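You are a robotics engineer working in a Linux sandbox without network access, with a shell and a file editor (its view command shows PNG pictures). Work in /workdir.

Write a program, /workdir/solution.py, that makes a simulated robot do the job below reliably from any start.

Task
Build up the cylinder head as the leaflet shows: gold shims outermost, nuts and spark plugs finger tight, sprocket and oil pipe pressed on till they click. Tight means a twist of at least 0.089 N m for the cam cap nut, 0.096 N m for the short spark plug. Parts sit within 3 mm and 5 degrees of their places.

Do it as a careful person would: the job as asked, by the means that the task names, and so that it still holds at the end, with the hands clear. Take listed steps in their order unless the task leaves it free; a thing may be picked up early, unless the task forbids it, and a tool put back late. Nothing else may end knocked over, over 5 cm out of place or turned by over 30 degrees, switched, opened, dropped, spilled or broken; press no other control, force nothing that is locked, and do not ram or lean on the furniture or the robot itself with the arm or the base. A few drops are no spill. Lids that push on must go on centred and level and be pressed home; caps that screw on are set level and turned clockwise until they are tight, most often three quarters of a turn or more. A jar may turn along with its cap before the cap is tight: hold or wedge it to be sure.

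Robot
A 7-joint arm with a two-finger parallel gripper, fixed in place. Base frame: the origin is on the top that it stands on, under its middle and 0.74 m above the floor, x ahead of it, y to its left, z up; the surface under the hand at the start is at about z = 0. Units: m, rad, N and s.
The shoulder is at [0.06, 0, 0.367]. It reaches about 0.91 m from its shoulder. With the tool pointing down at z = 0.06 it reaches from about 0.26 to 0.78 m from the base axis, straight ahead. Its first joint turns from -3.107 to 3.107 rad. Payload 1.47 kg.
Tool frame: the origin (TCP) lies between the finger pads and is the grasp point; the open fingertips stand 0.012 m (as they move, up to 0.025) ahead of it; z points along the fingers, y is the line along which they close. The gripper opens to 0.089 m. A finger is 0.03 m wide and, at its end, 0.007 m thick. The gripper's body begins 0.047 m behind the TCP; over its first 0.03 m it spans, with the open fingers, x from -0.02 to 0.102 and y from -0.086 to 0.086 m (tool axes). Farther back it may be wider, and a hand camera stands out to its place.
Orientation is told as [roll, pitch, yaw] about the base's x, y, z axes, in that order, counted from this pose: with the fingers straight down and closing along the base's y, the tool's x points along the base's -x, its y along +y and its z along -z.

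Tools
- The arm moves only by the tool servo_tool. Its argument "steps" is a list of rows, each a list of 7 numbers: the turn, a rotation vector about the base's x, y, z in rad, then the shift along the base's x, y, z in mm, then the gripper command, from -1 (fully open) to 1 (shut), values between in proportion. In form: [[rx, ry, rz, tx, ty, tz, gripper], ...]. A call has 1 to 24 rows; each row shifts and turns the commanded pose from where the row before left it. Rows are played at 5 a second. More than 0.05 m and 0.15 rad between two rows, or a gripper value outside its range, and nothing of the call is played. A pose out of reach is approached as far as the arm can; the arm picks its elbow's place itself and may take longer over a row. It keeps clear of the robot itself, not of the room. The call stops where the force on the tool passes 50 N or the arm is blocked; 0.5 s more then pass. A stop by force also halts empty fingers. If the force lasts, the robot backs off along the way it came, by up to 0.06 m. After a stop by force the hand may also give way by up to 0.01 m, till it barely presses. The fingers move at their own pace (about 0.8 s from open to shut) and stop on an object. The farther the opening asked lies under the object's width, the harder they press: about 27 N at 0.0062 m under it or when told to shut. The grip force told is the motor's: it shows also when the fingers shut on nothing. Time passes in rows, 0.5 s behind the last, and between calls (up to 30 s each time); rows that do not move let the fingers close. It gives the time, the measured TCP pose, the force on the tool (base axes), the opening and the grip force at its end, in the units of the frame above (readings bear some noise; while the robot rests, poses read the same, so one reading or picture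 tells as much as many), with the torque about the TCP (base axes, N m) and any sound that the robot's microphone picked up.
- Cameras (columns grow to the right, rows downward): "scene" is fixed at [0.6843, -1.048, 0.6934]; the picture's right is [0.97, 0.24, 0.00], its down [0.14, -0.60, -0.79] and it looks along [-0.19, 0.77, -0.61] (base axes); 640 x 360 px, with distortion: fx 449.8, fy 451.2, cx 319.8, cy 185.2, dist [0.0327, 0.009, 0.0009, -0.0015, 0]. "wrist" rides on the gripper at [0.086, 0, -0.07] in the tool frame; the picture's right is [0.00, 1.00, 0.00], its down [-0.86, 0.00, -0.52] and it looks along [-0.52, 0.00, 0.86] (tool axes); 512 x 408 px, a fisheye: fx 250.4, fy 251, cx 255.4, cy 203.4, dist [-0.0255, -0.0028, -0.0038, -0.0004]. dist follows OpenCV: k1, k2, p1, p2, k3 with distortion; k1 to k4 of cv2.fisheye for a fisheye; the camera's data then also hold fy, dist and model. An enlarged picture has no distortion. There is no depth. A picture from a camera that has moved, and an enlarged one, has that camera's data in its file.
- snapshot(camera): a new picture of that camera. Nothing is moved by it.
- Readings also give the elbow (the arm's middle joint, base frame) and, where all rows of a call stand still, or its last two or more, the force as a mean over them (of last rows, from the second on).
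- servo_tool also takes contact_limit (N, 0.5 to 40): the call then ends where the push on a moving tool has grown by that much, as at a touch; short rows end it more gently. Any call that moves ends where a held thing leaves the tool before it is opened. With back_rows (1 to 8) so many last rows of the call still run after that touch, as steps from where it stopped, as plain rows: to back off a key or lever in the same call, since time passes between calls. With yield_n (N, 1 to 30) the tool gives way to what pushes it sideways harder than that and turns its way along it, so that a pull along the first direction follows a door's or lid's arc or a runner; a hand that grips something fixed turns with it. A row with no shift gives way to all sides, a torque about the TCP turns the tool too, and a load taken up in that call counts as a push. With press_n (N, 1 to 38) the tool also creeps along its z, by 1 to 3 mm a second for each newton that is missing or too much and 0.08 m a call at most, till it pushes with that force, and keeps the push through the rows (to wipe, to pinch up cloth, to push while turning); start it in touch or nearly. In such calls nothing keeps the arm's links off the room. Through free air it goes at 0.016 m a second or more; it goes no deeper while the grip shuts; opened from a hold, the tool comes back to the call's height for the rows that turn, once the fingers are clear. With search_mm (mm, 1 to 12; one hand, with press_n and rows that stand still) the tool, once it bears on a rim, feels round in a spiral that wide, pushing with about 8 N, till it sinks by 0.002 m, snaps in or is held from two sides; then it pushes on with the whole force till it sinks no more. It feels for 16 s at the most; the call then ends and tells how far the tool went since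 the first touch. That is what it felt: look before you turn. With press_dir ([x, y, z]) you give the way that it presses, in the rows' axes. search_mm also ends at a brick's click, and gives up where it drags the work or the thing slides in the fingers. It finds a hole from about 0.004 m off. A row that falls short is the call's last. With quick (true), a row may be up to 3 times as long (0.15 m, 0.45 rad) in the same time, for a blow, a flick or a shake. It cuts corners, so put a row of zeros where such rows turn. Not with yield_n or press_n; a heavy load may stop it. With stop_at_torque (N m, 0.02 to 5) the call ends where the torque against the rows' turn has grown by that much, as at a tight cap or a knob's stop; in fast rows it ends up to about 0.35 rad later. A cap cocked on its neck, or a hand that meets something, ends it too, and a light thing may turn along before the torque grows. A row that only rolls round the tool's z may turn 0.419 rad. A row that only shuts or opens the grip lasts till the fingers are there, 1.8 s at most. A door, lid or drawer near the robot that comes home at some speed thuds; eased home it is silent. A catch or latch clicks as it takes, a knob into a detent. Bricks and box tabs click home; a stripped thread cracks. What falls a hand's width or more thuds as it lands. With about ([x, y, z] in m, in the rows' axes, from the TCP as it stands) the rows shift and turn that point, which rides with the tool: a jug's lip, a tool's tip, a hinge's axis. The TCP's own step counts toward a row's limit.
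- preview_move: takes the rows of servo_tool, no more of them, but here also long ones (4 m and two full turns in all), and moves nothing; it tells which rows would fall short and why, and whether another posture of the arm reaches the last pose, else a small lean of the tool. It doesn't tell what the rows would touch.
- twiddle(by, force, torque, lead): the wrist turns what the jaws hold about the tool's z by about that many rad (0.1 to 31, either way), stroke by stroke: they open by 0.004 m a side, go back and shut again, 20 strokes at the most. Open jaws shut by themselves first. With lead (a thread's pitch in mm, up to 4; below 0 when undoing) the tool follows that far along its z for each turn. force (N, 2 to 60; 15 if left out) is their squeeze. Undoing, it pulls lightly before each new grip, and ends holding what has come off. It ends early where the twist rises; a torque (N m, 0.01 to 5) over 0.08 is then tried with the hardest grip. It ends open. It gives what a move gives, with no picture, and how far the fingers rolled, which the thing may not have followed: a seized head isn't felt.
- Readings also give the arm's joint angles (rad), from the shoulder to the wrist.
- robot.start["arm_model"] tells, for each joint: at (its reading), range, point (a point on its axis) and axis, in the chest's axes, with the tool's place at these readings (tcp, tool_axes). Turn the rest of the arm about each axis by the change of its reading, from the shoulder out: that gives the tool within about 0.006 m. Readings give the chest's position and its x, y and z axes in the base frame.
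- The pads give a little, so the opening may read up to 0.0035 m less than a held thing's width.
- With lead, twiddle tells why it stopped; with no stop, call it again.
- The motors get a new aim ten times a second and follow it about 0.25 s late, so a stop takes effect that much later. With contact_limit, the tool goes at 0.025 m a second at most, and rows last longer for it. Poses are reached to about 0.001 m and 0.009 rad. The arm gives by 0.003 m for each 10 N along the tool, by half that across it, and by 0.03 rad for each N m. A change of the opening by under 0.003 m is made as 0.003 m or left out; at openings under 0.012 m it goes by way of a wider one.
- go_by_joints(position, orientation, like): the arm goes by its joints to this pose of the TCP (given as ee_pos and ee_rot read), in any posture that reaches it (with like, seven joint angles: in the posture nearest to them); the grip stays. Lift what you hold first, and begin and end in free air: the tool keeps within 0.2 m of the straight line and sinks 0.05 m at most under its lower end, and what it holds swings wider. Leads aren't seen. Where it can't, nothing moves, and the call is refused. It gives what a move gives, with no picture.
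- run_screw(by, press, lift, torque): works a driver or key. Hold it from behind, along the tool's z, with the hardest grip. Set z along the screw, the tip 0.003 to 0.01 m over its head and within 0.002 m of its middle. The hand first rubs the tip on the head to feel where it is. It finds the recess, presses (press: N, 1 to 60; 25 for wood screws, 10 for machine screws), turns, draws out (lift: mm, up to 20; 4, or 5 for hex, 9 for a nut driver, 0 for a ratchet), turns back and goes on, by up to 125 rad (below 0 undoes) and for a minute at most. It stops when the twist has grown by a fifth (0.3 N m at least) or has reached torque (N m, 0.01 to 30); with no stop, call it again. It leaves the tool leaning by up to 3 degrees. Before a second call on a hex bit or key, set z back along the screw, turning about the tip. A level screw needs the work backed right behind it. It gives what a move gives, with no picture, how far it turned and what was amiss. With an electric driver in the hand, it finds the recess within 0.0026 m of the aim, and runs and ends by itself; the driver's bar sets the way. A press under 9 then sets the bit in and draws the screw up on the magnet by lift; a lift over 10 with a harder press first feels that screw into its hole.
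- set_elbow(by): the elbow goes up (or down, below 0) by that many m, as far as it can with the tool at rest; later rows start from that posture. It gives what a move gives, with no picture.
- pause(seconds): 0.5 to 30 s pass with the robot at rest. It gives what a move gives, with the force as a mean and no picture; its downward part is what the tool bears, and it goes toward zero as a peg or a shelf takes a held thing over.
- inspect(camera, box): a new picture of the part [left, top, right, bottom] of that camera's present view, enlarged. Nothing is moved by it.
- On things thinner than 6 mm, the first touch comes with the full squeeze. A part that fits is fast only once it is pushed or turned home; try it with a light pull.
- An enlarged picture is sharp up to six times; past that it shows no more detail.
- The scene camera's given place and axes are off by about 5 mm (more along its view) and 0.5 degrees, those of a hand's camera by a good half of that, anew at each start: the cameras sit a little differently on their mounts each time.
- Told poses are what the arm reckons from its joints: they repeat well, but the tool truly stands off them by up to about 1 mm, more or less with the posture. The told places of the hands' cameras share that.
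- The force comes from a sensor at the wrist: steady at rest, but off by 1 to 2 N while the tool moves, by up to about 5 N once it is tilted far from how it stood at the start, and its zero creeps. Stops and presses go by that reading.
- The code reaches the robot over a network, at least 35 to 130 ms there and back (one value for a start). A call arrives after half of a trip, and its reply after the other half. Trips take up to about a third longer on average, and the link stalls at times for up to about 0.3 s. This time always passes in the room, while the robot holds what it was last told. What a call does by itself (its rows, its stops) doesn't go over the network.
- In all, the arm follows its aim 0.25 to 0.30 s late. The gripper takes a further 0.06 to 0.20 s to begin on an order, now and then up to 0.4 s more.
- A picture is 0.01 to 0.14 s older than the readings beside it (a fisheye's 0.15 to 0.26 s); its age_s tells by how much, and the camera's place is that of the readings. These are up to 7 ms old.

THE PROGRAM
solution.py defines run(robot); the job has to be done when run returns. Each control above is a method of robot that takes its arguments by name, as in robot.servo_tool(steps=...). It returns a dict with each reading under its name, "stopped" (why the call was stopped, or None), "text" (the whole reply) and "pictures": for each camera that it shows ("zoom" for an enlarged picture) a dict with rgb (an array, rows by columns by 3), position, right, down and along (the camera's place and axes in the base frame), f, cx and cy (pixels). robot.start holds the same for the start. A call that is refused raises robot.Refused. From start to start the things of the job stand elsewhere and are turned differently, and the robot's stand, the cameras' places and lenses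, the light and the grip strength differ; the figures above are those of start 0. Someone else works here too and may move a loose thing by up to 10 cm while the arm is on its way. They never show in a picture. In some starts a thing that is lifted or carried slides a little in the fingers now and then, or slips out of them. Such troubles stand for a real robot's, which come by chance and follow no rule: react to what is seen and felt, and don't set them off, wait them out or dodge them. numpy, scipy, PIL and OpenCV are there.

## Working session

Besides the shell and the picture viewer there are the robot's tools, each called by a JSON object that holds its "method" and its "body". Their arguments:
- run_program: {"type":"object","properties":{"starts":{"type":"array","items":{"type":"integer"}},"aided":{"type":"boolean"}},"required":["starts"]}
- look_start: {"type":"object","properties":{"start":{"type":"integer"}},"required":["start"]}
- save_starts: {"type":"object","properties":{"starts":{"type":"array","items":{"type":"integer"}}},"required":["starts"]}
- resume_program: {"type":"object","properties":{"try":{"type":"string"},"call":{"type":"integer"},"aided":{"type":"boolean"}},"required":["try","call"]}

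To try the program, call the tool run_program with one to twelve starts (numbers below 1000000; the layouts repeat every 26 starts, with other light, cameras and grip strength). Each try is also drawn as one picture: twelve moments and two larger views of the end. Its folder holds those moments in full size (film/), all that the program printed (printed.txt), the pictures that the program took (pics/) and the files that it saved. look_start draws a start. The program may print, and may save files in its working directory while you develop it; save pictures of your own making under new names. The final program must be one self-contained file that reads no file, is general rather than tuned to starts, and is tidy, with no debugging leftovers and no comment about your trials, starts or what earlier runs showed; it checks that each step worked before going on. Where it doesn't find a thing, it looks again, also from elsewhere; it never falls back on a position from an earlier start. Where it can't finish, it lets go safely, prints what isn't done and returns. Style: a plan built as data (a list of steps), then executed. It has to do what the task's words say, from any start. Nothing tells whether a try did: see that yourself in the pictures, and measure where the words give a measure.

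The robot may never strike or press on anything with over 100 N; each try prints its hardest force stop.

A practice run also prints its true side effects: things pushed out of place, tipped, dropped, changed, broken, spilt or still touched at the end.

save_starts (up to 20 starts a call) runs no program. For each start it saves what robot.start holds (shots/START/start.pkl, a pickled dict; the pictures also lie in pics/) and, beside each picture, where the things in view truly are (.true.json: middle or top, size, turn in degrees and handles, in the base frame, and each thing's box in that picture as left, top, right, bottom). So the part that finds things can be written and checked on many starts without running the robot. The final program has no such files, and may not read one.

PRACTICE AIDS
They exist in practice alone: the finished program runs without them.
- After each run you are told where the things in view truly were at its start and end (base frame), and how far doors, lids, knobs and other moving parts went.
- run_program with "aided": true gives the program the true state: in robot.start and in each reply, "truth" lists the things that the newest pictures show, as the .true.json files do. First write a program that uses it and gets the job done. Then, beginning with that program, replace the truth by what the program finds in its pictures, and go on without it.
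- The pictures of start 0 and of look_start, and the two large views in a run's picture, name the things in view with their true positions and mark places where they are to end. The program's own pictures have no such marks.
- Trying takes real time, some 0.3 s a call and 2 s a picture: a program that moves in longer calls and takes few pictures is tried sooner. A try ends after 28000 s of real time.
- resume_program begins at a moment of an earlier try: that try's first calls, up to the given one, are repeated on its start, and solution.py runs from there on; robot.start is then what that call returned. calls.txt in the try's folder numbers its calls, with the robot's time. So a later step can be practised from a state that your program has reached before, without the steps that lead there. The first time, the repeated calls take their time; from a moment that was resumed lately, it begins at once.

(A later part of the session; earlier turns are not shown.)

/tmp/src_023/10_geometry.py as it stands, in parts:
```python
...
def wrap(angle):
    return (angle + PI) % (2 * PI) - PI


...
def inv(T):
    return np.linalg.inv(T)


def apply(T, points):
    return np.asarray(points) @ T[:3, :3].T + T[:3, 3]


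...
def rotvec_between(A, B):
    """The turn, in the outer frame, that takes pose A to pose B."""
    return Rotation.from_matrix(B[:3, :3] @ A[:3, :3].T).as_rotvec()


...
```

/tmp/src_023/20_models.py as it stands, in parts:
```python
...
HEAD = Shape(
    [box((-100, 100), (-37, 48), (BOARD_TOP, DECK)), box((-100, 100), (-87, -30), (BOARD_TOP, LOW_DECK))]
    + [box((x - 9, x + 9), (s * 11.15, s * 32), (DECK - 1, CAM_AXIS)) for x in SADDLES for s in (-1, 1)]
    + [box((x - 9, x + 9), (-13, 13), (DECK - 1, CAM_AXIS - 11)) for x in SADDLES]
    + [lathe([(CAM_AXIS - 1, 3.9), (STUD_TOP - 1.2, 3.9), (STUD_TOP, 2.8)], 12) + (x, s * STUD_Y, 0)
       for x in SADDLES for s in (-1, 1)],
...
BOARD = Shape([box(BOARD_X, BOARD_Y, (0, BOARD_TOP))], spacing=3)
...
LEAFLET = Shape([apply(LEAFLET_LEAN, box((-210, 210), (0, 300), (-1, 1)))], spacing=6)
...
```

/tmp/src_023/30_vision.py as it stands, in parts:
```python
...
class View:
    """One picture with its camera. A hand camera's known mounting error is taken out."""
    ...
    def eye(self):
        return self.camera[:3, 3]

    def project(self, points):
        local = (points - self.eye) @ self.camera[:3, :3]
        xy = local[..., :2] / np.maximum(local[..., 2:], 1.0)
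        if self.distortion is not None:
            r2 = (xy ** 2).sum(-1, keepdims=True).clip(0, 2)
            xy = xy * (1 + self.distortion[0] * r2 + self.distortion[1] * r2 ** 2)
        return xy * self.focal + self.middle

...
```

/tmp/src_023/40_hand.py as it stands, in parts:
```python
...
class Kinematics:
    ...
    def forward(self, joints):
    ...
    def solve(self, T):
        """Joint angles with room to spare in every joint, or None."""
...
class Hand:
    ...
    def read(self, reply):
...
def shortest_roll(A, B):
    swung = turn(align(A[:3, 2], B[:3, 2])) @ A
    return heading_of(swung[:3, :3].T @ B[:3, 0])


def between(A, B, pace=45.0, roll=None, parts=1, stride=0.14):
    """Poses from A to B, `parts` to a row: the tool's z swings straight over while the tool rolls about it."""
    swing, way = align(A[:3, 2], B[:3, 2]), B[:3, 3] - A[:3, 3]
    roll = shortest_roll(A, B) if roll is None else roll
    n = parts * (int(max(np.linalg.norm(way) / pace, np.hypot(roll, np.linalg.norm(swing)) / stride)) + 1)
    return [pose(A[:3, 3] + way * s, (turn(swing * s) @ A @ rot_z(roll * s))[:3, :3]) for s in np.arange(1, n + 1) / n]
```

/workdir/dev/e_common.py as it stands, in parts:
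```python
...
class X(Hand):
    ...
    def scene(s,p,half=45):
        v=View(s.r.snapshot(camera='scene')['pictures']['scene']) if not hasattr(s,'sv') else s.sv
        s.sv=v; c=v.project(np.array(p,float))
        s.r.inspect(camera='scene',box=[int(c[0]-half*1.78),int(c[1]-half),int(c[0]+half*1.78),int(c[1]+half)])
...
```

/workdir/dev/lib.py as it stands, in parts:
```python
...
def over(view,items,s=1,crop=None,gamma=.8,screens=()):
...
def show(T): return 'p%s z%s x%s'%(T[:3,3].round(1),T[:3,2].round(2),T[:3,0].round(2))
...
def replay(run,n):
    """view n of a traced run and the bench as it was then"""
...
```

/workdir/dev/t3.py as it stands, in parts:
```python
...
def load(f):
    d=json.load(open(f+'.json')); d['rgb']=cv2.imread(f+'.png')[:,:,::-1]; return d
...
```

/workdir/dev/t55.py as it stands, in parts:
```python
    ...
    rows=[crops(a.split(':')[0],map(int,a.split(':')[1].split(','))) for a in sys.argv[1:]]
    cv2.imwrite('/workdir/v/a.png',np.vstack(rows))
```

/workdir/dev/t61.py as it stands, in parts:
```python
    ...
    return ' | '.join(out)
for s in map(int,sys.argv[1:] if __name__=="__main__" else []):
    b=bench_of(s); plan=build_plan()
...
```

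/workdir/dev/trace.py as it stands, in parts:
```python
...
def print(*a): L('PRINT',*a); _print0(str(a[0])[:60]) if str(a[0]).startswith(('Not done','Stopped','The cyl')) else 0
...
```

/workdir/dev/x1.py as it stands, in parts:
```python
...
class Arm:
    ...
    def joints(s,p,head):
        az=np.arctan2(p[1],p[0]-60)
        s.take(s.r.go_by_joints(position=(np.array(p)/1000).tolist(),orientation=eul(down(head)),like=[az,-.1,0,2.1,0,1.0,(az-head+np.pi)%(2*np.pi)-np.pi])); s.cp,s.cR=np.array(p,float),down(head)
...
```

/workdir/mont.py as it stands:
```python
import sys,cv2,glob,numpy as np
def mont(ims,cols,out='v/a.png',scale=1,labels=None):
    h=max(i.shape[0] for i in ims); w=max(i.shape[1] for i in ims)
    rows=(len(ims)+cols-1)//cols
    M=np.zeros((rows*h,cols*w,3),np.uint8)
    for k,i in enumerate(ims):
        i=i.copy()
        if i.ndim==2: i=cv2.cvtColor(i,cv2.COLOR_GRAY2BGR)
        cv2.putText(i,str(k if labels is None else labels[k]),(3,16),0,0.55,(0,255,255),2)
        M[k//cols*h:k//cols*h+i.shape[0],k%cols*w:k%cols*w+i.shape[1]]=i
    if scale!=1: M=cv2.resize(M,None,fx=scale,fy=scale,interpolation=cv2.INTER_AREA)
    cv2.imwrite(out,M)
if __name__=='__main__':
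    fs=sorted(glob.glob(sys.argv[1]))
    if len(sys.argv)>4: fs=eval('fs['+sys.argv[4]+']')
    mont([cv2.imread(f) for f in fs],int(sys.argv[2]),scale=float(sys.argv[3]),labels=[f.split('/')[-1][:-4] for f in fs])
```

```bash
cd /workdir; cat dev/devlog.py dev/quick.py dev/trace.py dev/lg.sh dev/lib.py dev/mksub.py dev/sub.py; ls dev; ls runs
```

```text
# ---- development logging (not part of the final program)
import pickle as _pickle, time as _time, json as _json
np.set_printoptions(precision=1,suppress=True,linewidth=200)
_LOG=open('log.txt','w'); _T0=_time.time()
def log(*a): _LOG.write(' '.join(map(str,a))+'\n'); _LOG.flush()
_SKIP=('t','ee_pos','ee_rot','contact_force','ft_torque','opening','joint angles','elbow','chest position','chest axes',"joints allow a turn about the tool's z of",'gripper_force','mean force','stops so far')
def _said(text): return [l.replace("the force on the tool changed by as much as was asked; the commanded pose now lies on the row's line, as far along as the tool got","TOUCH")[:170] for l in text.split('\n') if l.split(':')[0] not in _SKIP and l.strip()]
QUICK=True

# ---- development tracing (not part of the final program)
import os as _os, functools as _ft, traceback as _tb
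_S=dict(f=None,fits=[],views=[],n=0,t=0.0,truth=[],depth=0,calls=0)
QUICK=globals().get('QUICK',False)
def _H(): return inv(_S['f'].bench.head) if _S['f'] else np.eye(4)
def _p(v): return '('+','.join('%.1f'%x for x in v)+')'
def _at(part): return _p(apply(_H(),part.centre))+'z%.2f'%part.pose[2,2]
def _lean(T): return '%d/%d'%(np.degrees(np.arctan2(T[2,0],-T[2,2])),np.degrees(np.arcsin(T[2,1].clip(-1,1))))
def L(*a): log('%6.1f'%_S['t'],*a)
def _true(part,T=None):
    c=apply(part.pose if T is None else T,part.kind.shape.centre); key=part.kind.name.split()[-1]
    ts=[t for t in _S['truth'] or [] if t['name'].split()[-1]==key]
    if not ts: return ''
    t=min(ts,key=lambda t:np.linalg.norm(np.array(t['centre'])*1000-c))
    return ' TRUE-est%s t%s'%(_p(_H()[:3,:3]@(np.array(t['centre'])*1000-c)),t['tilt'])
_read0=Hand.read
def _read(s,r):
    _read0(s,r); _S['t']=r.get('t',0)
    with open('joints.txt','a') as f: f.write('%.1f %s %s %s\n'%(_S['t'],_p(s.tool[:3,3]),' '.join('%.2f'%q for q in s.joints),r.get('elbow')))
    said=_said(s.text) if _S['f'] else []
    if said: L('   said',said,'at',_p(apply(_H(),s.tool[:3,3])),'F',_p(_H()[:3,:3]@s.force),'w%.1f'%s.opening)
Hand.read=_read
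_refine0=refine
def refine(*a,**k):
    f=_refine0(*a,**k); _S['fits'].append((a[0],f)); return f
_es0=edge_support
def edge_support(*a,**k):
    f=_es0(*a,**k); _S.setdefault('es',[]).append(f); return f
_pic0=Hand.picture
def _pic(s,p,r):
    v=_pic0(s,p,r); _S['views'].append(v); _S['n']+=1; v.n=_S['n']; b=_S['f'].bench
    with open('state.pkl','ab') as f: _pickle.dump(dict(n=v.n,told=v.told,focal=v.focal,middle=v.middle,mounting=s.mounting,opening=s.opening,head=b.head,leaflet=b.leaflet,joints=s.joints,tool=s.tool,truth=_S['truth'],
        parts=[(q.kind.name,q.pose,q.fitted,q.looks) for q in b.parts],held=b.parts.index(b.held) if b.held else None,in_hand=b.in_hand),f)
    return v
Hand.picture=_pic
def _draw(label,extra=()):
    b=_S['f'].bench; _os.makedirs('ov',exist_ok=True)
    for v in _S['views']:
        im=(255*(v.rgb[:,:,::-1]/255.)**.8).astype(np.uint8)
        items=list(extra)+([(b.held.kind.shape,v.tool@b.in_hand)] if b.held else [])
        for k,(shape,T) in enumerate(items):
            for q in outline(shape,T,v,[it for it in items if it[0] is not shape])[1]: cv2.circle(im,tuple(np.round(q*8).astype(int)),7,(255,0,255) if shape is HEAD else (0,0,255),-1,cv2.LINE_AA,3)
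        cv2.putText(im,'%d %s'%(v.n,label),(4,16),0,.55,(0,255,255),1,cv2.LINE_AA)
        cv2.imwrite('ov/%03d_%s.jpg'%(v.n,label.split()[0]),im,[1,80])
    _S['views']=[]
def _wrap(cls,name):
    def deco(after):
        orig=getattr(cls,name)
        def w(s,*a,**k):
            i=len(_S['fits']); b=_S['f'].bench; pre=dict(in_hand=b.in_hand,pose=a[0].pose if a and isinstance(a[0],Part) else None,t=_time.time()); r=None
            try: r=orig(s,*a,**k); return r
            finally:
                try: after(s,r,[f for f in _S['fits'][i:]],pre,*a,**k)
                except Exception: log(_tb.format_exc())
        setattr(cls,name,w); return after
    return deco
def _m(fits,head=False): return '/'.join('%.2f'%f.match for sh,f in fits if (sh is HEAD)==head)
def _dh(b,pre):
    c=b.held.kind.shape.centre
    return 'dhand%s %s'%(_p(apply(b.in_hand,c)-apply(pre['in_hand'],c)),_p(np.degrees(rotvec_between(pre['in_hand'],b.in_hand))))
@_wrap(Scout,'find_head')
def _(s,r,fits,pre): L('head',_p(s.bench.head[:3,3]),'%.1f'%np.degrees(heading_of(s.bench.head[:,0])),_m(fits,True)); _S['views']=[]
@_wrap(Scout,'take_stock')
def _(s,r,fits,pre,*a):
    L('stock',' '.join(p.kind.name[:4]+'(%d,%d,%d z%.1f)'%(*apply(_H(),p.centre),p.pose[2,2]) for p in s.bench.parts if not p.fitted and not p.looks),'shims',[p.kind.name[0] for p in s.bench.parts if p.kind in SHIMS],'%.0fs'%(_time.time()-pre['t']))
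    _draw('stock',[(p.kind.shape,p.pose) for p in s.bench.parts])
@_wrap(Scout,'examine')
def _(s,r,fits,pre,part):
    L('examine',part.kind.name,r,_at(part),'moved',_p(part.centre-apply(pre['pose'],part.kind.shape.centre)),'ev',' '.join('%.0f'%f.evidence for sh,f in fits[:6]),'es',' '.join('%.0f/%.2f'%(f.evidence,f.match) for f in _S.pop('es',[])[:6]),_true(part)); _draw('examine',[(part.kind.shape,part.pose)])
@_wrap(Scout,'track')
def _(s,r,fits,pre,part):
    L('  track',r,_m(fits),'len%.0f'%fits[0][1].length,'moved',_p(_H()[:3,:3]@(apply(fits[0][1].pose,part.kind.shape.centre)-apply(pre['pose'],part.kind.shape.centre))),_true(part)); _draw('track',[(part.kind.shape,fits[0][1].pose)])
@_wrap(Scout,'sight_grip')
def _(s,r,fits,pre):
    b=s.bench; L('  grip w%.1f'%s.hand.opening,_m(fits),_dh(b,pre),_true(b.held,s.hand.tool@b.in_hand)); _draw('grip')
@_wrap(Scout,'sight_seat')
def _(s,r,fits,pre,step):
    b=s.bench; h=fits[-1][1].pose; T=s.hand.tool@b.in_hand if r is None else r[1]; own=[f for f in fits if f[0] is not HEAD]
    slid=max(own[1:],key=lambda f:f[1].evidence)[1]; c=step.kind.shape.centre
    L('  seat %.2f/%.2f'%(own[0][1].match,slid.match),'slid',_p(s.hand.tool[:3,:3].T@(apply(slid.pose,c)-apply(own[0][1].pose,c))),_dh(b,pre),'head',_m(fits,True),_p(apply(_H(),h[:3,3])),'off',_p(apply(inv(h),apply(T,c))-apply(step.seat,c)),_true(b.held,T)); _draw('seat',[(HEAD,h)])
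@_wrap(Scout,'gauge')
def _(s,r,fits,pre,step):
    own=[f for sh,f in fits if sh is step.kind.shape]
    L('  gauge views',len(_S['views']),'best %.2f'%max(f.match for f in own),'head',_m(fits,True),*(('gap %.1f aside %.1f'%step.gap_of(s.bench.head,step.part.pose),_true(step.part)) if step.part else ('LOST',))); _draw('gauge',[(HEAD,s.bench.head)]+([(step.kind.shape,step.part.pose)] if step.part else []))
@_wrap(Planner,'move_for')
def _(s,m,fits,pre,part,step):
    L('PLAN',step,_at(part),'NONE' if m is None else '%s c%.1f w%d %s o%d > %s o%d at %s'%('seat' if m.to_seat else 'DOWN',m.cost,m.hold.width,_lean(m.pick.tool),m.pick.opening,_lean(m.put.tool),m.put.opening,_p(apply(_H(),m.put.tool[:3,3]))),'%.0fs'%(_time.time()-pre['t']))
@_wrap(Fitter,'push_in')
def _(s,r,fits,pre,step,head): L('  push',r,'gap %.1f aside %.1f'%step.gap_of(head,s.hand.tool@s.bench.in_hand),'F',_p(_H()[:3,:3]@s.hand.force))
@_wrap(Fitter,'click')
def _(s,r,fits,pre,step,n): L('  click',r,'gap %.1f'%step.gap_of(s.bench.head,s.hand.tool@s.bench.in_hand)[0])
@_wrap(Fitter,'set_down')
def _(s,r,fits,pre,st,goal): L('  set down',_m(fits)); _draw('down')
_st0=Bench.straighten
def _st(s):
    q=s.hand.joints; t=_S['t']; _st0(s); L('  straighten',' '.join('%.2f'%x for x in q),'>',' '.join('%.2f'%x for x in s.hand.joints),'%.1fs'%(_S['t']-t))
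Bench.straighten=_st
_fm0=Scout.forget_missing
def _fm(s,views):
    i=len(_S['fits']); n=len(s.bench.parts); _fm0(s,views)
    L('  verify',' '.join('%.2f'%(f.evidence/sh.girth) for sh,f in _S['fits'][i:] if f.length),'dropped',n-len(s.bench.parts))
Scout.forget_missing=_fm
if QUICK:
    def _screw(s,step):
        s.hand.twiddle(2.2,TIGHT,LEAD); return True
    Fitter.screw=_screw
    _done0=Fitter.is_done; _g0=Scout.gauge
    Fitter.is_done=lambda s,step: bool(step.fast and step.part) if step.thread else _done0(s,step)
    def _g(s,step):
        fast=step.fast; step.fast=step.fast and not step.thread; _g0(s,step); step.fast=fast
    Scout.gauge=_g
_print0=print
def print(*a): L('PRINT',*a); _print0(str(a[0])[:60]) if str(a[0]).startswith(('Not done','Stopped','The cyl')) else 0
_init0=Fitter.__init__
class _Robot:
    def __init__(s,r): s._r=r
    def __getattr__(s,k):
        x=getattr(s._r,k)
        if k not in('inspect',): return x
        def f(**kw):
            r=x(**kw); _S['truth']=r.get('truth'); return r
        return f
def _init(s,robot): _init0(s,_Robot(robot)); _S['f']=s
Fitter.__init__=_init
_run0=run
def run(robot):
    log(_os.getcwd())
    try: _run0(robot)
    except Exception: log(_tb.format_exc()); _print0('DEV CRASH')
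    finally: L('END real %.0fs'%(_time.time()-_T0))
#!/bin/sh
grep -v "seat 0\|grip w\|track True\|gauge v\|push True\|TOUCH\|set down" /workdir/runs/$1/log.txt | cut -c1-${2:-170}
import glob,sys,pickle
sys.path.insert(0,'/workdir')
from mont import mont
for _f in sorted(glob.glob('/workdir/src/[1-8]*.py')): exec(compile(open(_f).read(),_f,'exec'))
np.set_printoptions(precision=2,suppress=True,linewidth=170)
def over(view,items,s=1,crop=None,gamma=.8,screens=()):
    im=(255*(view.rgb[:,:,::-1]/255.)**gamma).astype(np.uint8); o=np.zeros(2)
    if crop is not None:
        c=view.project(np.array(crop[0])); h=crop[1]*view.scale_at(np.array(crop[0])); o=c-h; s=crop[2]/(2*h)
        im=cv2.warpAffine(im,np.array([[s,0,-o[0]*s],[0,s,-o[1]*s]]),(crop[2],crop[2]),flags=cv2.INTER_CUBIC)
    elif s!=1: im=cv2.warpAffine(im,np.array([[s,0,0],[0,s,0.]]),tuple(int(v) for v in view.size*s),flags=cv2.INTER_CUBIC)
    for k,(shape,T) in enumerate(items):
        for q in outline(shape,T,view,screens)[1]: cv2.circle(im,tuple(np.round((q-o)*s*8).astype(int)),7,(0,0,255) if k%2==0 else (255,0,255),-1,cv2.LINE_AA,3)
    return im
def show(T): return 'p%s z%s x%s'%(T[:3,3].round(1),T[:3,2].round(2),T[:3,0].round(2))
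def survey(s,run='*'):
    d=pickle.load(open(sorted(glob.glob(f'/workdir/runs/{run}_start{s}/survey.pkl'))[-1],'rb'))
    d['views']=[]
    for p in d['pics']:
        p['rgb']=cv2.imdecode(p['rgb'],1); v=View(p,d['mounting']); v.tag=p['tag']; v.tool=v.told@inv(CAMERA); d['views'].append(v)
    return d
import json
def rawview(run,n,mounting=np.eye(4)):
    f=sorted(glob.glob(f'/workdir/runs/{run}/pics/*zoom.png'))[n-1]; p=json.load(open(f[:-3]+'json')); p['rgb']=cv2.imread(f)[:,:,::-1]
    v=View(p,mounting); v.tool=v.told@inv(CAMERA); return v
class FakeHand: pass
_states={}
def replay(run,n):
    """view n of a traced run and the bench as it was then"""
    if run not in _states:
        _states[run]=[]
        with open(f'/workdir/runs/{run}/state.pkl','rb') as f:
            while f.peek(1): _states[run].append(pickle.load(f))
    d=_states[run][n-1]; v=rawview(run,n,d['mounting']); v.told=d['told']; v.camera=v.told@d['mounting']; v.tool=v.told@inv(CAMERA); v.focal,v.middle=d['focal'],d['middle']
    v.fingers=[(fingers_shape(round(d['opening'])),v.tool)]; v.truth=d['truth']
    h=FakeHand(); h.arm=Kinematics(pickle.load(open('/workdir/shots/%d/start.pkl'%(int(run.split('start')[1])%26),'rb'))); h.opening=d['opening']; h.aim=h.tool=d['tool']; h.joints=d['joints']
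    b=Bench(h); b.head,b.leaflet=d['head'],d['leaflet']; b.parts=[Part(KINDS[k],T,f,l) for k,T,f,l in d['parts']]
    b.held=None if d['held'] is None else b.parts[d['held']]; b.in_hand=d['in_hand']
    return v,b
HOMES=[(n,KINDS[n].homes[0]) for n in ('camshaft','spacer','sprocket','oil pipe')]; SHIM_POSTS=np.array(SHIMS[0].homes)
# mksub.py 18:cap0,nut0,nut1 4:... -> dev/subset.py ; indices into the plan
import sys,pickle
T={}
for a in sys.argv[1:]:
    s,ix=a.split(':'); st=pickle.load(open(f'/workdir/shots/{s}/start.pkl','rb'))
    T[tuple(round(x,2) for x in st['ee_pos'])]=[k for r in ix.split(',') for k in (range(int(r.split('-')[0]),int(r.split('-')[-1])+1))]
open('/workdir/dev/subset.py','w').write('''
_SUB=%r
_bp0=build_plan; _run1=run
def run(robot):
    global build_plan
    k=min(_SUB,key=lambda p:np.linalg.norm(np.array(p)-robot.start['ee_pos'])); ix=_SUB[k] if np.linalg.norm(np.array(k)-robot.start['ee_pos'])<0.012 else range(20)
    build_plan=lambda:[_bp0()[i] for i in ix]
    _run1(robot)
'''%T); print(T)
def sub(f,a,b,n=1):
    f='/workdir/'+f; s=open(f).read(); assert a in s,(f,a); open(f,'w').write(s.replace(a,b) if n==0 else s.replace(a,b,n))
arm1.py
devlog.py
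e1.py
e2.py
e3.py
e4.py
e5.py
e6.py
e_common.py
g1.py
g2.pkl
g2.py
g3.py
g4.py
g5.py
geo.py
inv18.py
lay.py
lg.sh
lib.py
mksub.py
p1.py
p2.py
p3.py
p4.py
p5.py
p6.py
par.sh
quick.py
sub.py
subset.py
t1.py
t10.py
t11.py
t12.py
t13.py
t14.py
t15.py
t16.py
t17.py
t18.py
t19.py
t2.py
t20.py
t21.py
t22.py
t23.py
t24.py
t25.py
t25d.py
t26.py
t27.py
t3.py
t30.py
t31.py
t32.py
t33.py
t4.py
t40.py
t41.py
t42.py
t43.py
t44.py
t45.py
t5.py
t50.py
t51.py
t52.py
t53.py
t54.py
t55.py
t6.py
t60.py
t61.py
t62.py
t7.py
t8.py
t9.py
trace.py
truth.py
x0.py
x1.py
003_start1
004_start1
005_start1
006_start1
007_start1
008_start1
009_start1
010_start1
011_start1
012_start1
013_start0
013_start15
013_start24
013_start3
013_start6
013_start8
014_start1
014_start10
014_start11
014_start12
014_start4
014_start5
014_start7
014_start9
015_start1
016_start1
017_start13
017_start18
017_start20
017_start34
018_start4
019_start0
019_start13
019_start3
019_start8
020_start0
020_start13
021_start0
021_start1
021_start13
021_start4
022_start12
022_start18
022_start4
022_start9
023_start14
023_start25
023_start27
023_start32
```

```bash
cd /workdir; for r in 020_start13 021_start0 023_start27; do echo == $r; grep -n -m3 "forearm\|hardest" runs/$r/log.txt | cut -c1-330; cat runs/$r/printed.txt | tail -5 | cut -c1-300; done; ls runs/023_start27; awk '$1>555 && $1<600' runs/023_start27/joints.txt
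```

```text
== 020_start13
91: 515.3    said ['the forearm leant on something, up to 5 N'] at (-151.9,-24.4,282.2) F (-0.5,-0.6,0.5) w32.1
94: 518.5    said ['the forearm leant on something, up to 6 N'] at (-151.6,-24.4,281.9) F (-0.6,-0.5,0.5) w32.1
Stopped: no blue shim was found.
Not done: blue shim at (22, 0); gold shim at (78, 0); camsha
== 021_start0
101: 406.4    said ['the forearm leant on something, up to 8 N', 'stopped in row 6: TOUCH'] at (-245.7,135.5,42.4) F (0.2,-0.4,1.1) w64.0
Stopped: no sprocket was found.
Not done: sprocket at (122, 0); oil pipe at (0, 35); plug at
== 023_start27
154: 581.8    said ['the forearm leant on something, up to 52 N', 'hardest press of base, trunk or arm so far: 52 N', 'stopped in row 5: the arm was blocked (forearm on something outside); the commanded pose is now the measured one'] at (-169.0,-90.5,150.8) F (0.3,0.9,1.3) w14.8
157: 582.6    said ['hardest press of base, trunk or arm so far: 52 N'] at (-168.8,-90.5,150.6) F (0.2,1.1,1.4) w14.8
158: 586.1    said ['the forearm leant on something, up to 45 N', 'hardest press of base, trunk or arm so far: 52 N'] at (-168.5,-91.3,151.1) F (0.3,1.2,1.1) w14.8
The cylinder head is built up.
calls.txt
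film
film.png
joints.txt
log.txt
ov
pics
printed.txt
solution.py
state.pkl
557.4 (515.1,-436.9,139.2) -1.07 0.78 0.37 1.53 -0.29 0.86 -0.69 [0.1929, -0.2021, 0.5399]
561.6 (515.0,-437.0,139.1) -1.07 0.78 0.37 1.52 -0.29 0.86 -0.69 [0.1929, -0.2021, 0.5399]
567.0 (545.9,-430.0,86.6) -0.52 0.94 -0.28 1.38 0.30 0.85 2.26 [0.283, -0.146, 0.499]
568.2 (548.4,-429.6,82.2) -0.48 0.97 -0.33 1.36 0.35 0.87 2.51 [0.2909, -0.14, 0.4919]
569.1 (550.2,-429.1,82.0) -0.48 0.97 -0.33 1.35 0.35 0.87 2.51 [0.2909, -0.1399, 0.491]
571.3 (549.9,-429.0,40.9) -0.49 1.06 -0.31 1.32 0.37 0.81 2.50 [0.2981, -0.1471, 0.4681]
572.5 (549.9,-428.9,40.9) -0.49 1.05 -0.31 1.32 0.37 0.81 2.49 [0.2981, -0.1471, 0.4681]
573.8 (550.4,-429.2,91.7) -0.49 0.95 -0.31 1.35 0.32 0.89 2.51 [0.2881, -0.141, 0.497]
579.5 (546.3,-431.5,121.7) -1.75 1.19 0.99 1.94 -0.13 0.00 -0.70 [0.0528, -0.286, 0.448]
581.8 (548.1,-438.3,150.8) -1.87 1.34 1.09 1.95 -0.41 -0.02 -1.05 [0.019, -0.2911, 0.411]
582.6 (548.1,-438.1,150.6) -1.87 1.34 1.09 1.95 -0.41 -0.02 -1.05 [0.019, -0.2911, 0.411]
586.1 (548.9,-437.8,151.1) -0.95 0.70 0.06 1.82 1.79 0.73 -2.41 [0.1951, -0.1848, 0.557]
588.6 (420.6,-233.3,369.0) -0.78 -0.35 0.18 2.34 0.09 0.90 -0.07 [0.03, 0.0429, 0.66]
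591.9 (544.2,-434.1,81.6) -0.93 0.87 0.01 1.76 1.88 0.83 -2.58 [0.2141, -0.207, 0.516]
593.1 (544.2,-434.0,81.5) -0.93 0.87 0.01 1.76 1.88 0.83 -2.58 [0.2141, -0.207, 0.516]
594.1 (544.6,-434.6,122.2) -0.93 0.77 0.01 1.81 1.84 0.81 -2.52 [0.2049, -0.193, 0.541]
597.4 (546.4,-369.3,281.4) 0.11 0.54 -0.85 1.72 0.28 0.88 0.63 [0.2431, -0.0191, 0.6011]
598.3 (546.6,-369.2,281.2) 0.11 0.54 -0.84 1.72 0.28 0.88 0.63 [0.2431, -0.02, 0.6011]
```

```bash
cd /workdir; awk '$1>520 && $1<640' runs/023_start27/log.txt | cut -c1-260; python3 - <<'E'
import pickle,numpy as np
st=pickle.load(open('shots/1/start.pkl','rb'))
np.set_printoptions(precision=3,suppress=True)
for k,v in st['arm_model'].items(): print(k,np.array(v))
print(st['text'])
E
```

```text
 520.4   straighten -0.75 0.35 0.84 2.44 -0.48 0.49 -0.55 > 0.13 0.22 0.02 2.46 0.09 0.43 -0.96 3.4s
 525.7   track True 0.98 len126 moved (0.3,0.5,0.0)  TRUE-est(-0.2,-1.1,0.1) t0
 530.0   grip w12.8 0.93 dhand(0.4,0.5,0.0) (0.1,-0.0,-0.0)  TRUE-est(0.1,-1.0,0.1) t0
 534.2   seat 0.75/0.78 slid (-0.8,-0.0,1.0) dhand(0.0,-0.0,0.0) (0.0,-0.0,-0.0) head 0.86 (1.6,0.3,-0.1) off (-1.5,0.5,20.8)  TRUE-est(0.3,-1.0,-0.3) t0
 535.5   seat 0.78/0.83 slid (-0.9,-0.0,1.0) dhand(0.0,-0.0,0.0) (0.0,-0.0,-0.0) head 0.84 (1.8,0.4,0.0) off (-0.1,-0.5,11.1)  TRUE-est(-0.4,-1.1,-0.6) t0
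 538.3    said ['stopped in row 4: TOUCH'] at (52.0,-22.3,156.4) F (-0.0,0.5,0.8) w12.8
 538.3   push True gap 7.8 aside 0.5 F (-0.0,0.5,0.8)
 539.7    said ['stopped in row 4: TOUCH'] at (52.0,-22.3,156.4) F (-0.4,0.3,0.9) w12.8
 547.2    said ['fingers rolled: 2.199', 'strokes: 2'] at (51.5,-24.8,156.3) F (-0.4,0.2,0.2) w21.2
 548.2   gauge views 1 best 0.74 head 0.77 gap 7.4 aside 0.2  TRUE-est(1.1,-0.3,-0.9) t0
 551.0   straighten 0.34 0.30 -0.84 2.19 0.33 0.77 2.01 > -0.44 0.20 -0.04 2.19 0.02 0.74 2.24 2.8s
 557.4 examine nut True (-164.1,-100.0,21.6)z0.00 moved (-0.4,0.3,0.1) ev 61 41 29 27 39 77 es 70/0.76 104/0.93 12/0.46 -0/0.40  TRUE-est(-0.6,-1.4,0.4) t90
 557.4 PLAN nut at (50, 23) (-164.1,-100.0,21.6)z0.00 DOWN c4.2 w15 0/0 o25 > 61/0 o25 at (-165.0,-85.9,42.0) 2s
 568.2   track True 0.97 len146 moved (0.5,-1.5,0.0)  TRUE-est(-1.1,0.2,0.4) t90
 572.5   grip w14.8 0.89 dhand(-0.4,0.5,-0.0) (-0.1,0.1,-0.0)  TRUE-est(-0.8,1.1,0.4) t90
 581.8    said ['the forearm leant on something, up to 52 N', 'hardest press of base, trunk or arm so far: 52 N', 'stopped in row 5: the arm was blocked (forearm on something outside); the commanded pose is now the measured one'] at (-169.0,-90.5,150.8) F (0.3
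 581.8   set down 
 581.8 PRINT nut at (50, 23): stopped on the way
 582.6    said ['hardest press of base, trunk or arm so far: 52 N'] at (-168.8,-90.5,150.6) F (0.2,1.1,1.4) w14.8
 586.1    said ['the forearm leant on something, up to 45 N', 'hardest press of base, trunk or arm so far: 52 N'] at (-168.5,-91.3,151.1) F (0.3,1.2,1.1) w14.8
 586.1   straighten -1.87 1.34 1.09 1.95 -0.41 -0.02 -1.05 > -0.95 0.70 0.06 1.82 1.79 0.73 -2.41 4.3s
 588.6    said ['hardest press of base, trunk or arm so far: 52 N'] at (35.9,37.2,369.0) F (-0.2,0.4,1.2) w14.8
 591.9    said ['hardest press of base, trunk or arm so far: 52 N', 'stopped in row 11: the held thing left the tool; the commanded pose is now the measured one'] at (-164.8,-86.6,81.6) F (0.7,1.3,1.4) w0.0
 591.9   set down 
 591.9 PRINT nut at (50, 23): stopped on the way
 593.1    said ['hardest press of base, trunk or arm so far: 52 N'] at (-164.7,-86.6,81.5) F (0.4,1.0,1.5) w20.0
 594.1    said ['hardest press of base, trunk or arm so far: 52 N'] at (-165.3,-87.0,122.2) F (0.4,1.1,1.4) w20.0
 597.4    said ['hardest press of base, trunk or arm so far: 52 N'] at (-100.0,-88.7,281.4) F (0.6,0.0,1.0) w20.0
 598.3    said ['hardest press of base, trunk or arm so far: 52 N'] at (-99.9,-88.9,281.2) F (0.4,0.3,1.1) w20.0
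 600.0    said ['hardest press of base, trunk or arm so far: 52 N'] at (-99.7,-88.6,281.8) F (0.5,0.4,1.9) w20.0
 600.0   straighten 0.11 0.54 -0.85 1.72 0.28 0.88 0.63 > -0.56 0.39 -0.04 1.72 -0.22 0.87 0.95 2.6s
 603.0    said ['hardest press of base, trunk or arm so far: 52 N'] at (-164.1,-32.9,281.4) F (-0.5,-0.0,0.5) w20.0
 603.0   verify  dropped 0
 603.0 stock plug(189,-125,25 z0.0) plug(305,-143,10 z-0.0) nut(-151,-40,21 z1.0) shims ['g', 'b', 'g', 'b'] 1s
 607.1    said ['hardest press of base, trunk or arm so far: 52 N'] at (-144.2,-41.1,146.8) F (-0.8,0.5,-1.0) w20.0
 610.4    said ['hardest press of base, trunk or arm so far: 52 N'] at (-152.3,3.4,139.7) F (-0.5,0.1,0.4) w20.0
 610.4 examine nut True (-152.6,-39.3,21.6)z1.00 moved (-1.3,-0.8,0.1) ev 50 51 19 12 19 75 es 97/0.94 98/0.94 3/0.42 -3/0.39 -11/0.33  TRUE-est(-0.1,-1.1,0.4) t0
 610.4 PLAN nut at (50, 23) (-152.6,-39.3,21.6)z1.00 DOWN c1.7 w13 -10/0 o21 > -9/0 o23 at (-222.6,111.4,43.8) 2s
 614.3    said ['hardest press of base, trunk or arm so far: 52 N'] at (-152.3,3.3,139.7) F (-0.0,0.3,0.6) w28.0
 615.3    said ['hardest press of base, trunk or arm so far: 52 N'] at (-152.3,3.3,139.7) F (-0.2,-0.3,0.5) w20.8
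 619.3    said ['hardest press of base, trunk or arm so far: 52 N'] at (-149.2,-42.0,85.3) F (-0.8,0.6,-0.3) w20.8
 620.3    said ['hardest press of base, trunk or arm so far: 52 N'] at (-150.8,-40.5,84.4) F (-0.6,0.5,0.1) w20.8
 620.3   track True 0.89 len122 moved (1.5,-0.4,0.0)  TRUE-est(-1.6,-0.6,0.4) t0
 621.2    said ['hardest press of base, trunk or arm so far: 52 N'] at (-149.6,-40.6,84.0) F (-0.8,0.6,-0.1) w20.8
 623.5    said ['hardest press of base, trunk or arm so far: 52 N'] at (-148.8,-40.4,42.8) F (-0.6,0.2,-0.3) w20.8
 624.7    said ['hardest press of base, trunk or arm so far: 52 N'] at (-148.8,-40.5,43.1) F (-0.7,0.2,0.4) w12.8
 624.7   grip w12.8 0.94 dhand(-0.3,0.6,0.1) (-0.0,-0.1,0.0)  TRUE-est(-1.7,0.4,0.4) t0
 626.0    said ['hardest press of base, trunk or arm so far: 52 N'] at (-148.8,-40.6,93.2) F (-0.9,0.5,-0.5) w12.8
 628.6    said ['hardest press of base, trunk or arm so far: 52 N'] at (-223.1,111.4,82.8) F (-0.4,-0.0,-0.5) w12.8
 629.8    said ['hardest press of base, trunk or arm so far: 52 N'] at (-222.9,111.6,59.2) F (-0.6,-0.0,-0.4) w12.8
 632.1    said ['hardest press of base, trunk or arm so far: 52 N', 'stopped in row 7: TOUCH'] at (-223.6,111.3,43.0) F (-0.5,-0.1,0.1) w12.8
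 633.3    said ['hardest press of base, trunk or arm so far: 52 N', 'stopped in row 1: TOUCH'] at (-223.2,111.2,43.0) F (-0.6,-0.1,0.4) w12.8
 634.3    said ['hardest press of base, trunk or arm so far: 52 N'] at (-223.2,111.3,42.9) F (-0.6,0.2,-0.4) w23.2
 635.3    said ['hardest press of base, trunk or arm so far: 52 N'] at (-222.9,111.4,83.6) F (-0.8,0.3,-0.4) w23.2
 635.3   set down 0.94/0.94/0.94/0.28/0.94/0.94/0.80/0.95
 637.3    said ['hardest press of base, trunk or arm so far: 52 N'] at (-218.5,109.3,146.8) F (-1.1,0.1,-0.4) w23.2
at [-1.82  -0.937  1.233  2.243  0.88   1.41   2.165]
range [[-3.054  3.054]
 [-2.025  2.059]
 [-3.054  3.054]
 [-0.052  3.159]
 [-3.054  3.054]
 [-1.658  3.107]
 [-3.054  3.054]]
point [[ 0.06   0.     0.   ]
 [ 0.06   0.     0.   ]
 [ 0.118  0.229  0.173]
 [ 0.164  0.207  0.188]
 [ 0.407 -0.046  0.182]
 [ 0.407 -0.046  0.182]
 [ 0.45  -0.109  0.085]]
axis [[ 0.     0.     1.   ]
 [ 0.969 -0.246  0.   ]
 [ 0.198  0.781  0.592]
 [ 0.458  0.46  -0.76 ]
 [ 0.554 -0.817 -0.16 ]
 [ 0.827  0.562  0.   ]
 [ 0.     0.    -1.   ]]
slides [False False False False False False False]
tcp [ 0.45  -0.109 -0.065]
tool_axes [[-1.    -0.002 -0.   ]
 [-0.002  1.     0.   ]
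 [ 0.     0.    -1.   ]]
t: 0.0
ee_pos: [0.4499, -0.1086, 0.302]
ee_rot: [0.0, 0.0, 0.002]
contact_force: [0.0, 0.0, 0.0]
ft_torque: [0.0, 0.0, 0.0]
opening: 0.0888
gripper_force: 0.0
joint angles: [-1.819, -0.937, 1.234, 2.243, 0.88, 1.41, 2.166]
elbow: [0.1638, 0.2069, 0.555]
chest position: [0.0001, -0.0002, 0.367]
chest axes: [[1.0, 0.0004, 0.0], [-0.0004, 1.0, 0.0], [0.0, 0.0, 1.0]]
```

```bash
cd /workdir; sed -n 400,408p runs/023_start27/calls.txt | cut -c1-300; wc -l runs/023_start27/calls.txt; awk '$1>395 && $1<410' runs/021_start0/joints.txt;  awk '$1>505 && $1<520' runs/020_start13/joints.txt; for r in runs/02[23]*; do echo $r $(grep -c straighten $r/log.txt) $(awk '{j=$5<0?-$5:$5; if(j>m && $1>10)m=j; if(j>0.6)a++; if(j>0.9)b++}END{print m,a,b,NR}' $r/joints.txt); done
```

```text
400 573.8 s servo_tool
401 579.5 s servo_tool
402 581.8 s servo_tool
403 582.6 s servo_tool
404 586.1 s go_by_joints
405 588.6 s servo_tool
406 588.6 s inspect
407 591.9 s servo_tool
408 593.1 s servo_tool
693 runs/023_start27/calls.txt
396.3 (324.8,-568.4,39.1) -1.04 0.91 -0.07 1.60 -0.19 0.55 -1.92 [0.1898, -0.229, 0.5061]
398.1 (324.6,-568.3,39.4) -1.04 0.91 -0.07 1.60 -0.19 0.56 -1.92 [0.1891, -0.2289, 0.506]
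399.5 (324.6,-568.9,90.1) -1.05 0.79 -0.06 1.63 -0.19 0.63 -1.94 [0.18, -0.215, 0.5349]
403.2 (323.3,-515.5,78.6) -1.74 1.15 0.46 1.36 0.56 1.22 -2.29 [0.036, -0.286, 0.445]
404.3 (323.2,-515.7,56.4) -1.72 1.19 0.45 1.33 0.55 1.20 -2.31 [0.0381, -0.2902, 0.432]
406.4 (323.4,-516.5,42.4) -1.72 1.23 0.44 1.30 0.55 1.20 -2.32 [0.0399, -0.2921, 0.4211]
407.6 (323.4,-516.7,42.4) -1.72 1.23 0.44 1.30 0.55 1.20 -2.32 [0.0399, -0.2921, 0.4211]
408.6 (323.4,-516.6,42.3) -1.72 1.23 0.44 1.30 0.55 1.19 -2.32 [0.0399, -0.2921, 0.4211]
409.7 (323.2,-516.0,82.8) -1.74 1.13 0.46 1.37 0.56 1.21 -2.29 [0.0361, -0.2851, 0.4508]
runs/022_start12 3 0.74 10 200
runs/022_start18 5 0.92 15 2 146
runs/022_start4 2 0.65 4 239
runs/022_start9 7 2.47 44 11 260
runs/023_start14 11 1.88 53 17 427
runs/023_start25 12 1.06 39 11 717
runs/023_start27 13 1.1 49 8 496
runs/023_start32 13 1.19 48 24 574awk: fatal: cannot open file `runs/020_start13/joints.txt' for reading: No such file or directory
```

```bash
cd /workdir; cat > dev/t70.py <<'E'
exec(open('/workdir/dev/lib.py').read())
import re
def load(run):
    arm=Kinematics(pickle.load(open('/workdir/shots/%d/start.pkl'%(int(run.split('start')[1])%26),'rb')))
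    rows=[l.replace('(','').replace(')','').replace(',',' ').split() for l in open(f'/workdir/runs/{run}/joints.txt')]
    calls={l.split()[1]:l.split()[3] for l in open(f'/workdir/runs/{run}/calls.txt') if 'inspect' not in l and len(l.split())>3}
    return arm,[(float(r[0]),np.array(r[4:11],float),calls.get(r[0])) for r in rows]
def sim(arm,q,path,W=np.ones(7),bias=None):
    q=q.copy()
    for T in path:
        for _ in range(3):
            tool,points,axes=arm.forward(q)
            e=np.r_[T[:3,3]-tool[:3,3],300*rotvec_between(tool,T)]
            J=np.vstack([np.cross(axes,tool[:3,3]-points).T,300*axes.T])*W
            q+=W*(J.T@np.linalg.solve(J@J.T+1*np.eye(6),e))
    return q
if __name__=='__main__':
  for run in ['023_start27','023_start14','022_start9']:
    arm,rows=load(run); n=0
    for (t0,a,_),(t1,b,c) in zip(rows,rows[1:]):
        if c=='servo_tool' and abs(b[2]-a[2])>0.4 and t1-t0<7:
            A,B=arm.forward(a)[0],arm.forward(b)[0]
            roll=shortest_roll(A,B); want=b[6]-a[6]-(b[0]-a[0]); roll=want+wrap(roll-want)
            q=sim(arm,a,between(A,B,20,roll,stride=.06))
            print('%.0f'%t0,a,'->',b,'sim',q); n+=1
            if n>13: break
E
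python3 dev/t70.py
```

```text
441 [-0.68  0.26 -0.03  2.12  0.02  0.76  2.26] -> [-0.66  0.69  0.4   1.7  -0.1   0.99  0.81] sim [-0.67  0.69  0.41  1.7  -0.11  0.99  0.82]
463 [-0.18  0.69 -0.1   1.84  0.11  0.61 -0.32] -> [ 1.97  1.5  -0.97  2.37  0.61  0.28  1.52] sim [ 1.99  1.53 -0.97  2.36  0.69  0.3   1.46]
500 [-0.95  0.99 -0.13  1.39 -0.15  0.47  0.67] -> [-1.11  0.9   0.41  1.67 -0.35  0.35 -0.31] sim [-1.12  0.9   0.42  1.67 -0.37  0.35 -0.3 ]
562 [-1.07  0.78  0.37  1.52 -0.29  0.86 -0.69] -> [-0.52  0.94 -0.28  1.38  0.3   0.85  2.26] sim [-0.52  0.94 -0.28  1.38  0.3   0.85  2.26]
574 [-0.49  0.95 -0.31  1.35  0.32  0.89  2.51] -> [-1.75  1.19  0.99  1.94 -0.13  0.   -0.7 ] sim [-1.76  1.21  0.99  1.93 -0.25  0.   -0.6 ]
594 [-0.93  0.77  0.01  1.81  1.84  0.81 -2.52] -> [ 0.11  0.54 -0.85  1.72  0.28  0.88  0.63] sim [ 0.12  0.54 -0.86  1.72  0.29  0.88  0.62]
702 [-0.13 -0.43  0.11  2.65 -0.22  0.78  1.05] -> [ 0.17 -0.51 -0.61  2.64 -0.13  0.77 -0.78] sim [ 0.18 -0.51 -0.62  2.64 -0.14  0.77 -0.77]
751 [-0.34  0.13  0.01  2.44 -0.33  0.53  1.53] -> [-0.52  0.21  0.55  2.51 -0.25  0.46 -1.31] sim [-0.49  0.21  0.52  2.51 -0.23  0.46 -1.32]
765 [-0.52  0.25  0.53  2.51 -0.3   0.43 -1.29] -> [-0.19  0.24 -0.08  2.46  0.03  0.44  1.27] sim [-0.23  0.24 -0.05  2.46  0.01  0.44  1.28]
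824 [-0.08  0.98  0.06  1.24 -0.26  1.42 -0.32] -> [ 0.32  0.96 -0.71  1.66 -0.48  1.07  2.17] sim [ 0.37  1.   -0.78  1.67 -0.41  1.05  2.13]
844 [-0.2   0.72 -0.04  1.64 -0.97  1.37  2.37] -> [-1.03  0.55  0.48  1.84 -0.34  0.83  0.16] sim [-1.04  0.55  0.49  1.84 -0.35  0.83  0.16]
863 [-0.36  0.51 -0.27  1.85  0.18  0.79  2.  ] -> [-0.22  0.61  0.27  1.69  0.01  1.04  0.73] sim [-0.22  0.61  0.27  1.69  0.01  1.04  0.73]
881 [-0.48  0.44  0.5   2.08 -0.27  0.65 -0.67] -> [ 0.04  0.85 -0.02  1.52 -0.01  1.03  1.51] sim [ 0.05  0.85 -0.04  1.52  0.    1.03  1.5 ]
919 [ 0.08  1.07  0.29  1.13 -0.21  1.48  0.17] -> [ 0.31  0.88 -0.45  1.67 -0.59  1.25  2.38] sim [ 0.39  0.91 -0.55  1.68 -0.51  1.22  2.33]
11 [ 0.54  0.43  0.07  1.73 -0.09  0.99 -1.66] -> [ 1.22  0.63 -0.46  1.55 -0.06  1.12  1.8 ] sim [ 1.26  0.64 -0.52  1.55 -0.02  1.12  1.78]
145 [ 0.85  0.53 -0.26  1.91  0.21  0.73 -0.85] -> [ 0.48  0.64 -0.68  1.84  0.63  1.08  0.33] sim [ 0.48  0.64 -0.68  1.84  0.63  1.08  0.33]
156 [-0.35  0.36  0.22  2.21 -0.07  0.56 -0.83] -> [ 0.19  0.58 -0.24  2.05  0.27  0.54  1.29] sim [ 0.18  0.58 -0.23  2.05  0.26  0.54  1.3 ]
168 [ 0.19  0.56 -0.25  2.05  0.26  0.56  1.29] -> [ 0.36  0.43  0.25  1.9  -0.14  0.82 -0.49] sim [ 0.28  0.44  0.34  1.9  -0.19  0.83 -0.46]
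230 [-0.42  0.56  0.29  2.5  -2.96  0.97  2.95] -> [-1.09  0.76  1.    1.94 -0.54  1.    1.12] sim [-0.03  1.04 -0.43  1.13 -2.6  -1.28  3.57]
251 [-0.14  0.5  -0.01  2.13  0.02  0.51  0.08] -> [ 0.41  0.74  0.4   1.64 -0.35  0.83 -0.62] sim [ 0.38  0.75  0.43  1.64 -0.38  0.84 -0.6 ]
420 [ 0.37  0.2   0.04  2.44  1.36  0.29 -1.91] -> [ 1.52  0.52 -0.86  2.33  0.28  0.07  0.53] sim [ 1.66  0.64 -0.96  2.28  0.81  0.15  0.12]
470 [ 0.38  0.62  0.38  1.72 -0.28  0.86 -0.69] -> [-0.01  0.24 -0.05  2.3   0.25  0.8   0.55] sim [-0.    0.24 -0.06  2.3   0.25  0.8   0.55]
508 [ 0.79  0.43 -0.28  1.89  0.16  0.85  2.11] -> [0.76 0.54 0.2  1.84 0.08 0.95 0.69] sim [0.76 0.54 0.2  1.84 0.08 0.95 0.69]
653 [ 0.77  0.48 -0.04  1.79  0.02  0.87  2.13] -> [ 0.68  1.19  0.43  0.91 -0.45  1.11 -0.52] sim [ 0.67  1.2   0.46  0.91 -0.48  1.12 -0.51]
666 [ 0.68  1.18  0.43  0.91 -0.44  1.13 -0.53] -> [ 0.9   0.92 -0.1   1.26  0.09  0.96  2.35] sim [ 0.91  0.92 -0.11  1.26  0.1   0.96  2.34]
682 [ 0.87  0.74 -0.11  1.46  0.09  0.94  2.3 ] -> [ 0.58  1.19  0.59  1.01 -0.42  0.78 -0.56] sim [ 0.58  1.19  0.59  1.01 -0.42  0.78 -0.56]
828 [ 0.99  1.   -0.25  0.98  0.04  1.37 -0.78] -> [ 1.73  1.35 -0.88  1.31  0.17  0.89  1.75] sim [ 1.74  1.36 -0.89  1.31  0.19  0.89  1.74]
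843 [ 1.6   0.95 -0.61  1.52 -0.35  0.94  1.97] -> [ 1.76 -0.78 -1.88  2.9  -2.53  0.69  1.85] sim [ 1.67  1.44 -1.19  2.95 -0.63 -1.4   1.47]
303 [ 1.2   1.21 -0.08  0.78 -0.25  0.96  1.08] -> [ 0.68  1.28  0.51  0.74 -0.23  0.99 -0.92] sim [ 0.68  1.28  0.52  0.74 -0.24  0.99 -0.92]
312 [ 0.68  1.28  0.51  0.74 -0.23  0.98 -0.92] -> [ 1.41  1.52 -0.74  0.84 -0.24  0.37  1.39] sim [ 1.41  1.52 -0.74  0.84 -0.23  0.37  1.39]
325 [ 1.18  1.17 -0.13  0.98 -1.09  0.56  1.64] -> [ 0.72  1.29  0.75  1.44 -1.02  0.15 -0.05] sim [ 0.71  1.3   0.77  1.43 -1.07  0.17 -0.03]
340 [ 1.27  0.89  0.16  1.51  1.01  0.24 -1.45] -> [ 1.46  0.94 -0.5   1.14  0.56  1.38  0.49] sim [ 1.47  0.94 -0.51  1.14  0.57  1.38  0.49]
367 [ 1.62  0.88 -0.48  1.54  0.49  0.86  0.  ] -> [ 1.88 -0.48 -2.29  2.54 -0.98  0.45  0.18] sim [ 0.63  0.42 -0.75  2.56  0.82  0.37 -1.13]
400 [-0.5   0.48 -0.25  2.68  2.    1.17 -2.79] -> [ 0.2   0.93  0.56  1.36 -0.37  1.51  0.29] sim [ 2.28  3.93  2.03 -5.33  0.61 -4.04 -4.65]
520 [ 0.99  0.4  -0.39  2.12  0.23  0.66  2.44] -> [ 1.33  1.    0.2   1.04 -0.23  1.09  0.95] sim [ 1.33  1.    0.2   1.04 -0.23  1.09  0.95]
533 [ 1.07  1.05  0.49  1.04 -0.43  1.11 -0.67] -> [1.3  0.92 0.06 1.49 0.45 0.4  2.07] sim [1.29 0.92 0.07 1.49 0.44 0.4  2.08]
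547 [1.32 0.95 0.05 1.5  0.52 0.35 2.17] -> [-0.1   0.83  0.86  1.79  0.4   0.91 -1.18] sim [-0.32  1.11  1.17  1.8  -0.09  0.86 -0.86]
702 [ 0.57 -0.41  0.48  2.59 -0.01  0.75  0.88] -> [ 0.85 -0.37 -0.19  2.59  0.18  0.76 -1.01] sim [ 0.87 -0.37 -0.21  2.59  0.17  0.76 -1.  ]
```

```bash
cd /workdir; cat > dev/t71.py <<'E'
exec(open('/workdir/dev/t70.py').read().split("if __name__")[0])
def dists(arm,q,cloud):
    tool,P,A=arm.forward(q); tree=cKDTree(cloud)
    ax=P[4]-np.outer(np.arange(0,343,20),A[4]); ln=np.linspace(P[4],P[3],18)
    d1=tree.query(ax)[0]; d2=tree.query(ln)[0]; d3=tree.query(np.linspace(P[4],P[6],4))[0]; d4=tree.query(P[3])[0]
    return d1.min(),d1.argmin()*20,d2.min(),d2.argmin()*20,d3.min(),d4
for run in sorted(glob.glob('/workdir/runs/02[123]*')):
    run=run.split('/')[-1]
    try: arm,rows=load(run)
    except Exception as e: continue
    v,b=replay(run,30); cloud=apply(b.leaflet,LEAFLET.skin)
    res=sorted(((dists(arm,q,cloud),t,q) for t,q,c in rows[3:]),key=lambda r:r[0][0])
    print(run)
    last=[]
    for d,t,q in res:
        if all(abs(t-s)>3 for s in last) and d[0]<110:
            last.append(t); print('   ',t,np.round(d),q)
            if len(last)>3: break
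E
python3 dev/t71.py
```

```text
021_start0
    406.4 [ 66. 120.  59. 140.  69. 161.] [-1.72  1.23  0.44  1.3   0.55  1.2  -2.32]
    457.2 [ 70. 120.  63. 140.  71. 156.] [-1.68  1.24  0.39  1.25  0.59  1.25 -2.34]
    403.2 [ 80.  80.  74. 100.  84. 185.] [-1.74  1.15  0.46  1.36  0.56  1.22 -2.29]
    409.7 [ 84.  80.  79. 100.  88. 191.] [-1.74  1.13  0.46  1.37  0.56  1.21 -2.29]
021_start1
021_start13
    219.0 [ 90.   0.  90.   0.  90. 253.] [-0.69  1.21 -0.72  1.93 -0.31 -0.75  0.92]
021_start4
022_start12
022_start18
022_start4
022_start9
023_start14
    833.8 [ 51. 120.  52. 140.  82. 146.] [ 1.73  1.36 -0.88  1.32  0.16  0.89  1.74]
    840.4 [ 61. 120.  61. 140.  89. 153.] [ 1.73  1.33 -0.88  1.33  0.15  0.89  1.74]
023_start25
    722.5 [ 97.   0.  97.   0.  97. 348.] [ 0.13  1.22  0.22  2.42  0.04 -1.57 -0.21]
023_start27
    581.8 [104. 220. 107. 240. 200. 149.] [-1.87  1.34  1.09  1.95 -0.41 -0.02 -1.05]
023_start32
```

```bash
cd /workdir; ls runs/023_start27/film; cat > dev/t72.py <<'E'
exec(open('/workdir/dev/t70.py').read().split("if __name__")[0])
run='023_start27'; arm,rows=load(run); v,b=replay(run,30)
f=glob.glob(f'/workdir/runs/{run}/pics/*scene.png'); print(f)
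p=json.load(open(f[0][:-3]+'json')); p['rgb']=cv2.imread(f[0])[:,:,::-1]; V=View(p)
im=over(V,[(LEAFLET,b.leaflet),(HEAD,b.head),(BOARD,b.head)],2)
q=[r for r in rows if r[0]==581.8][0][1]; tool,P,A=arm.forward(q)
for pts in (P[4]-np.outer(np.arange(0,343,20),A[4]),np.linspace(P[1],P[3],10),np.linspace(P[4],P[6],5),np.linspace(P[6],tool[:3,3],8)):
    for x in V.project(pts): cv2.circle(im,tuple((2*x).astype(int)),4,(0,255,255),-1)
cv2.imwrite('/workdir/v/a.png',im); print(P.round(), show(inv(b.head)@b.leaflet))
E
python3 dev/t72.py
```

```text
00_0s.png
01_40s.png
02_91s.png
03_134s.png
04_192s.png
05_241s.png
06_333s.png
07_415s.png
08_580s.png
09_814s.png
10_910s.png
11_1027s.png
['/workdir/runs/023_start27/pics/000_scene.png']
[[  60.   -0.  367.]
 [  60.   -0.  367.]
 [ -24. -273.  434.]
 [  19. -292.  410.]
 [ 318. -366.  242.]
 [ 318. -366.  242.]
 [ 418. -435.  224.]] p[-97.1 237.5   5.2] z[-0.01  0.03  1.  ] x[ 0.98  0.2  -0.  ]
```

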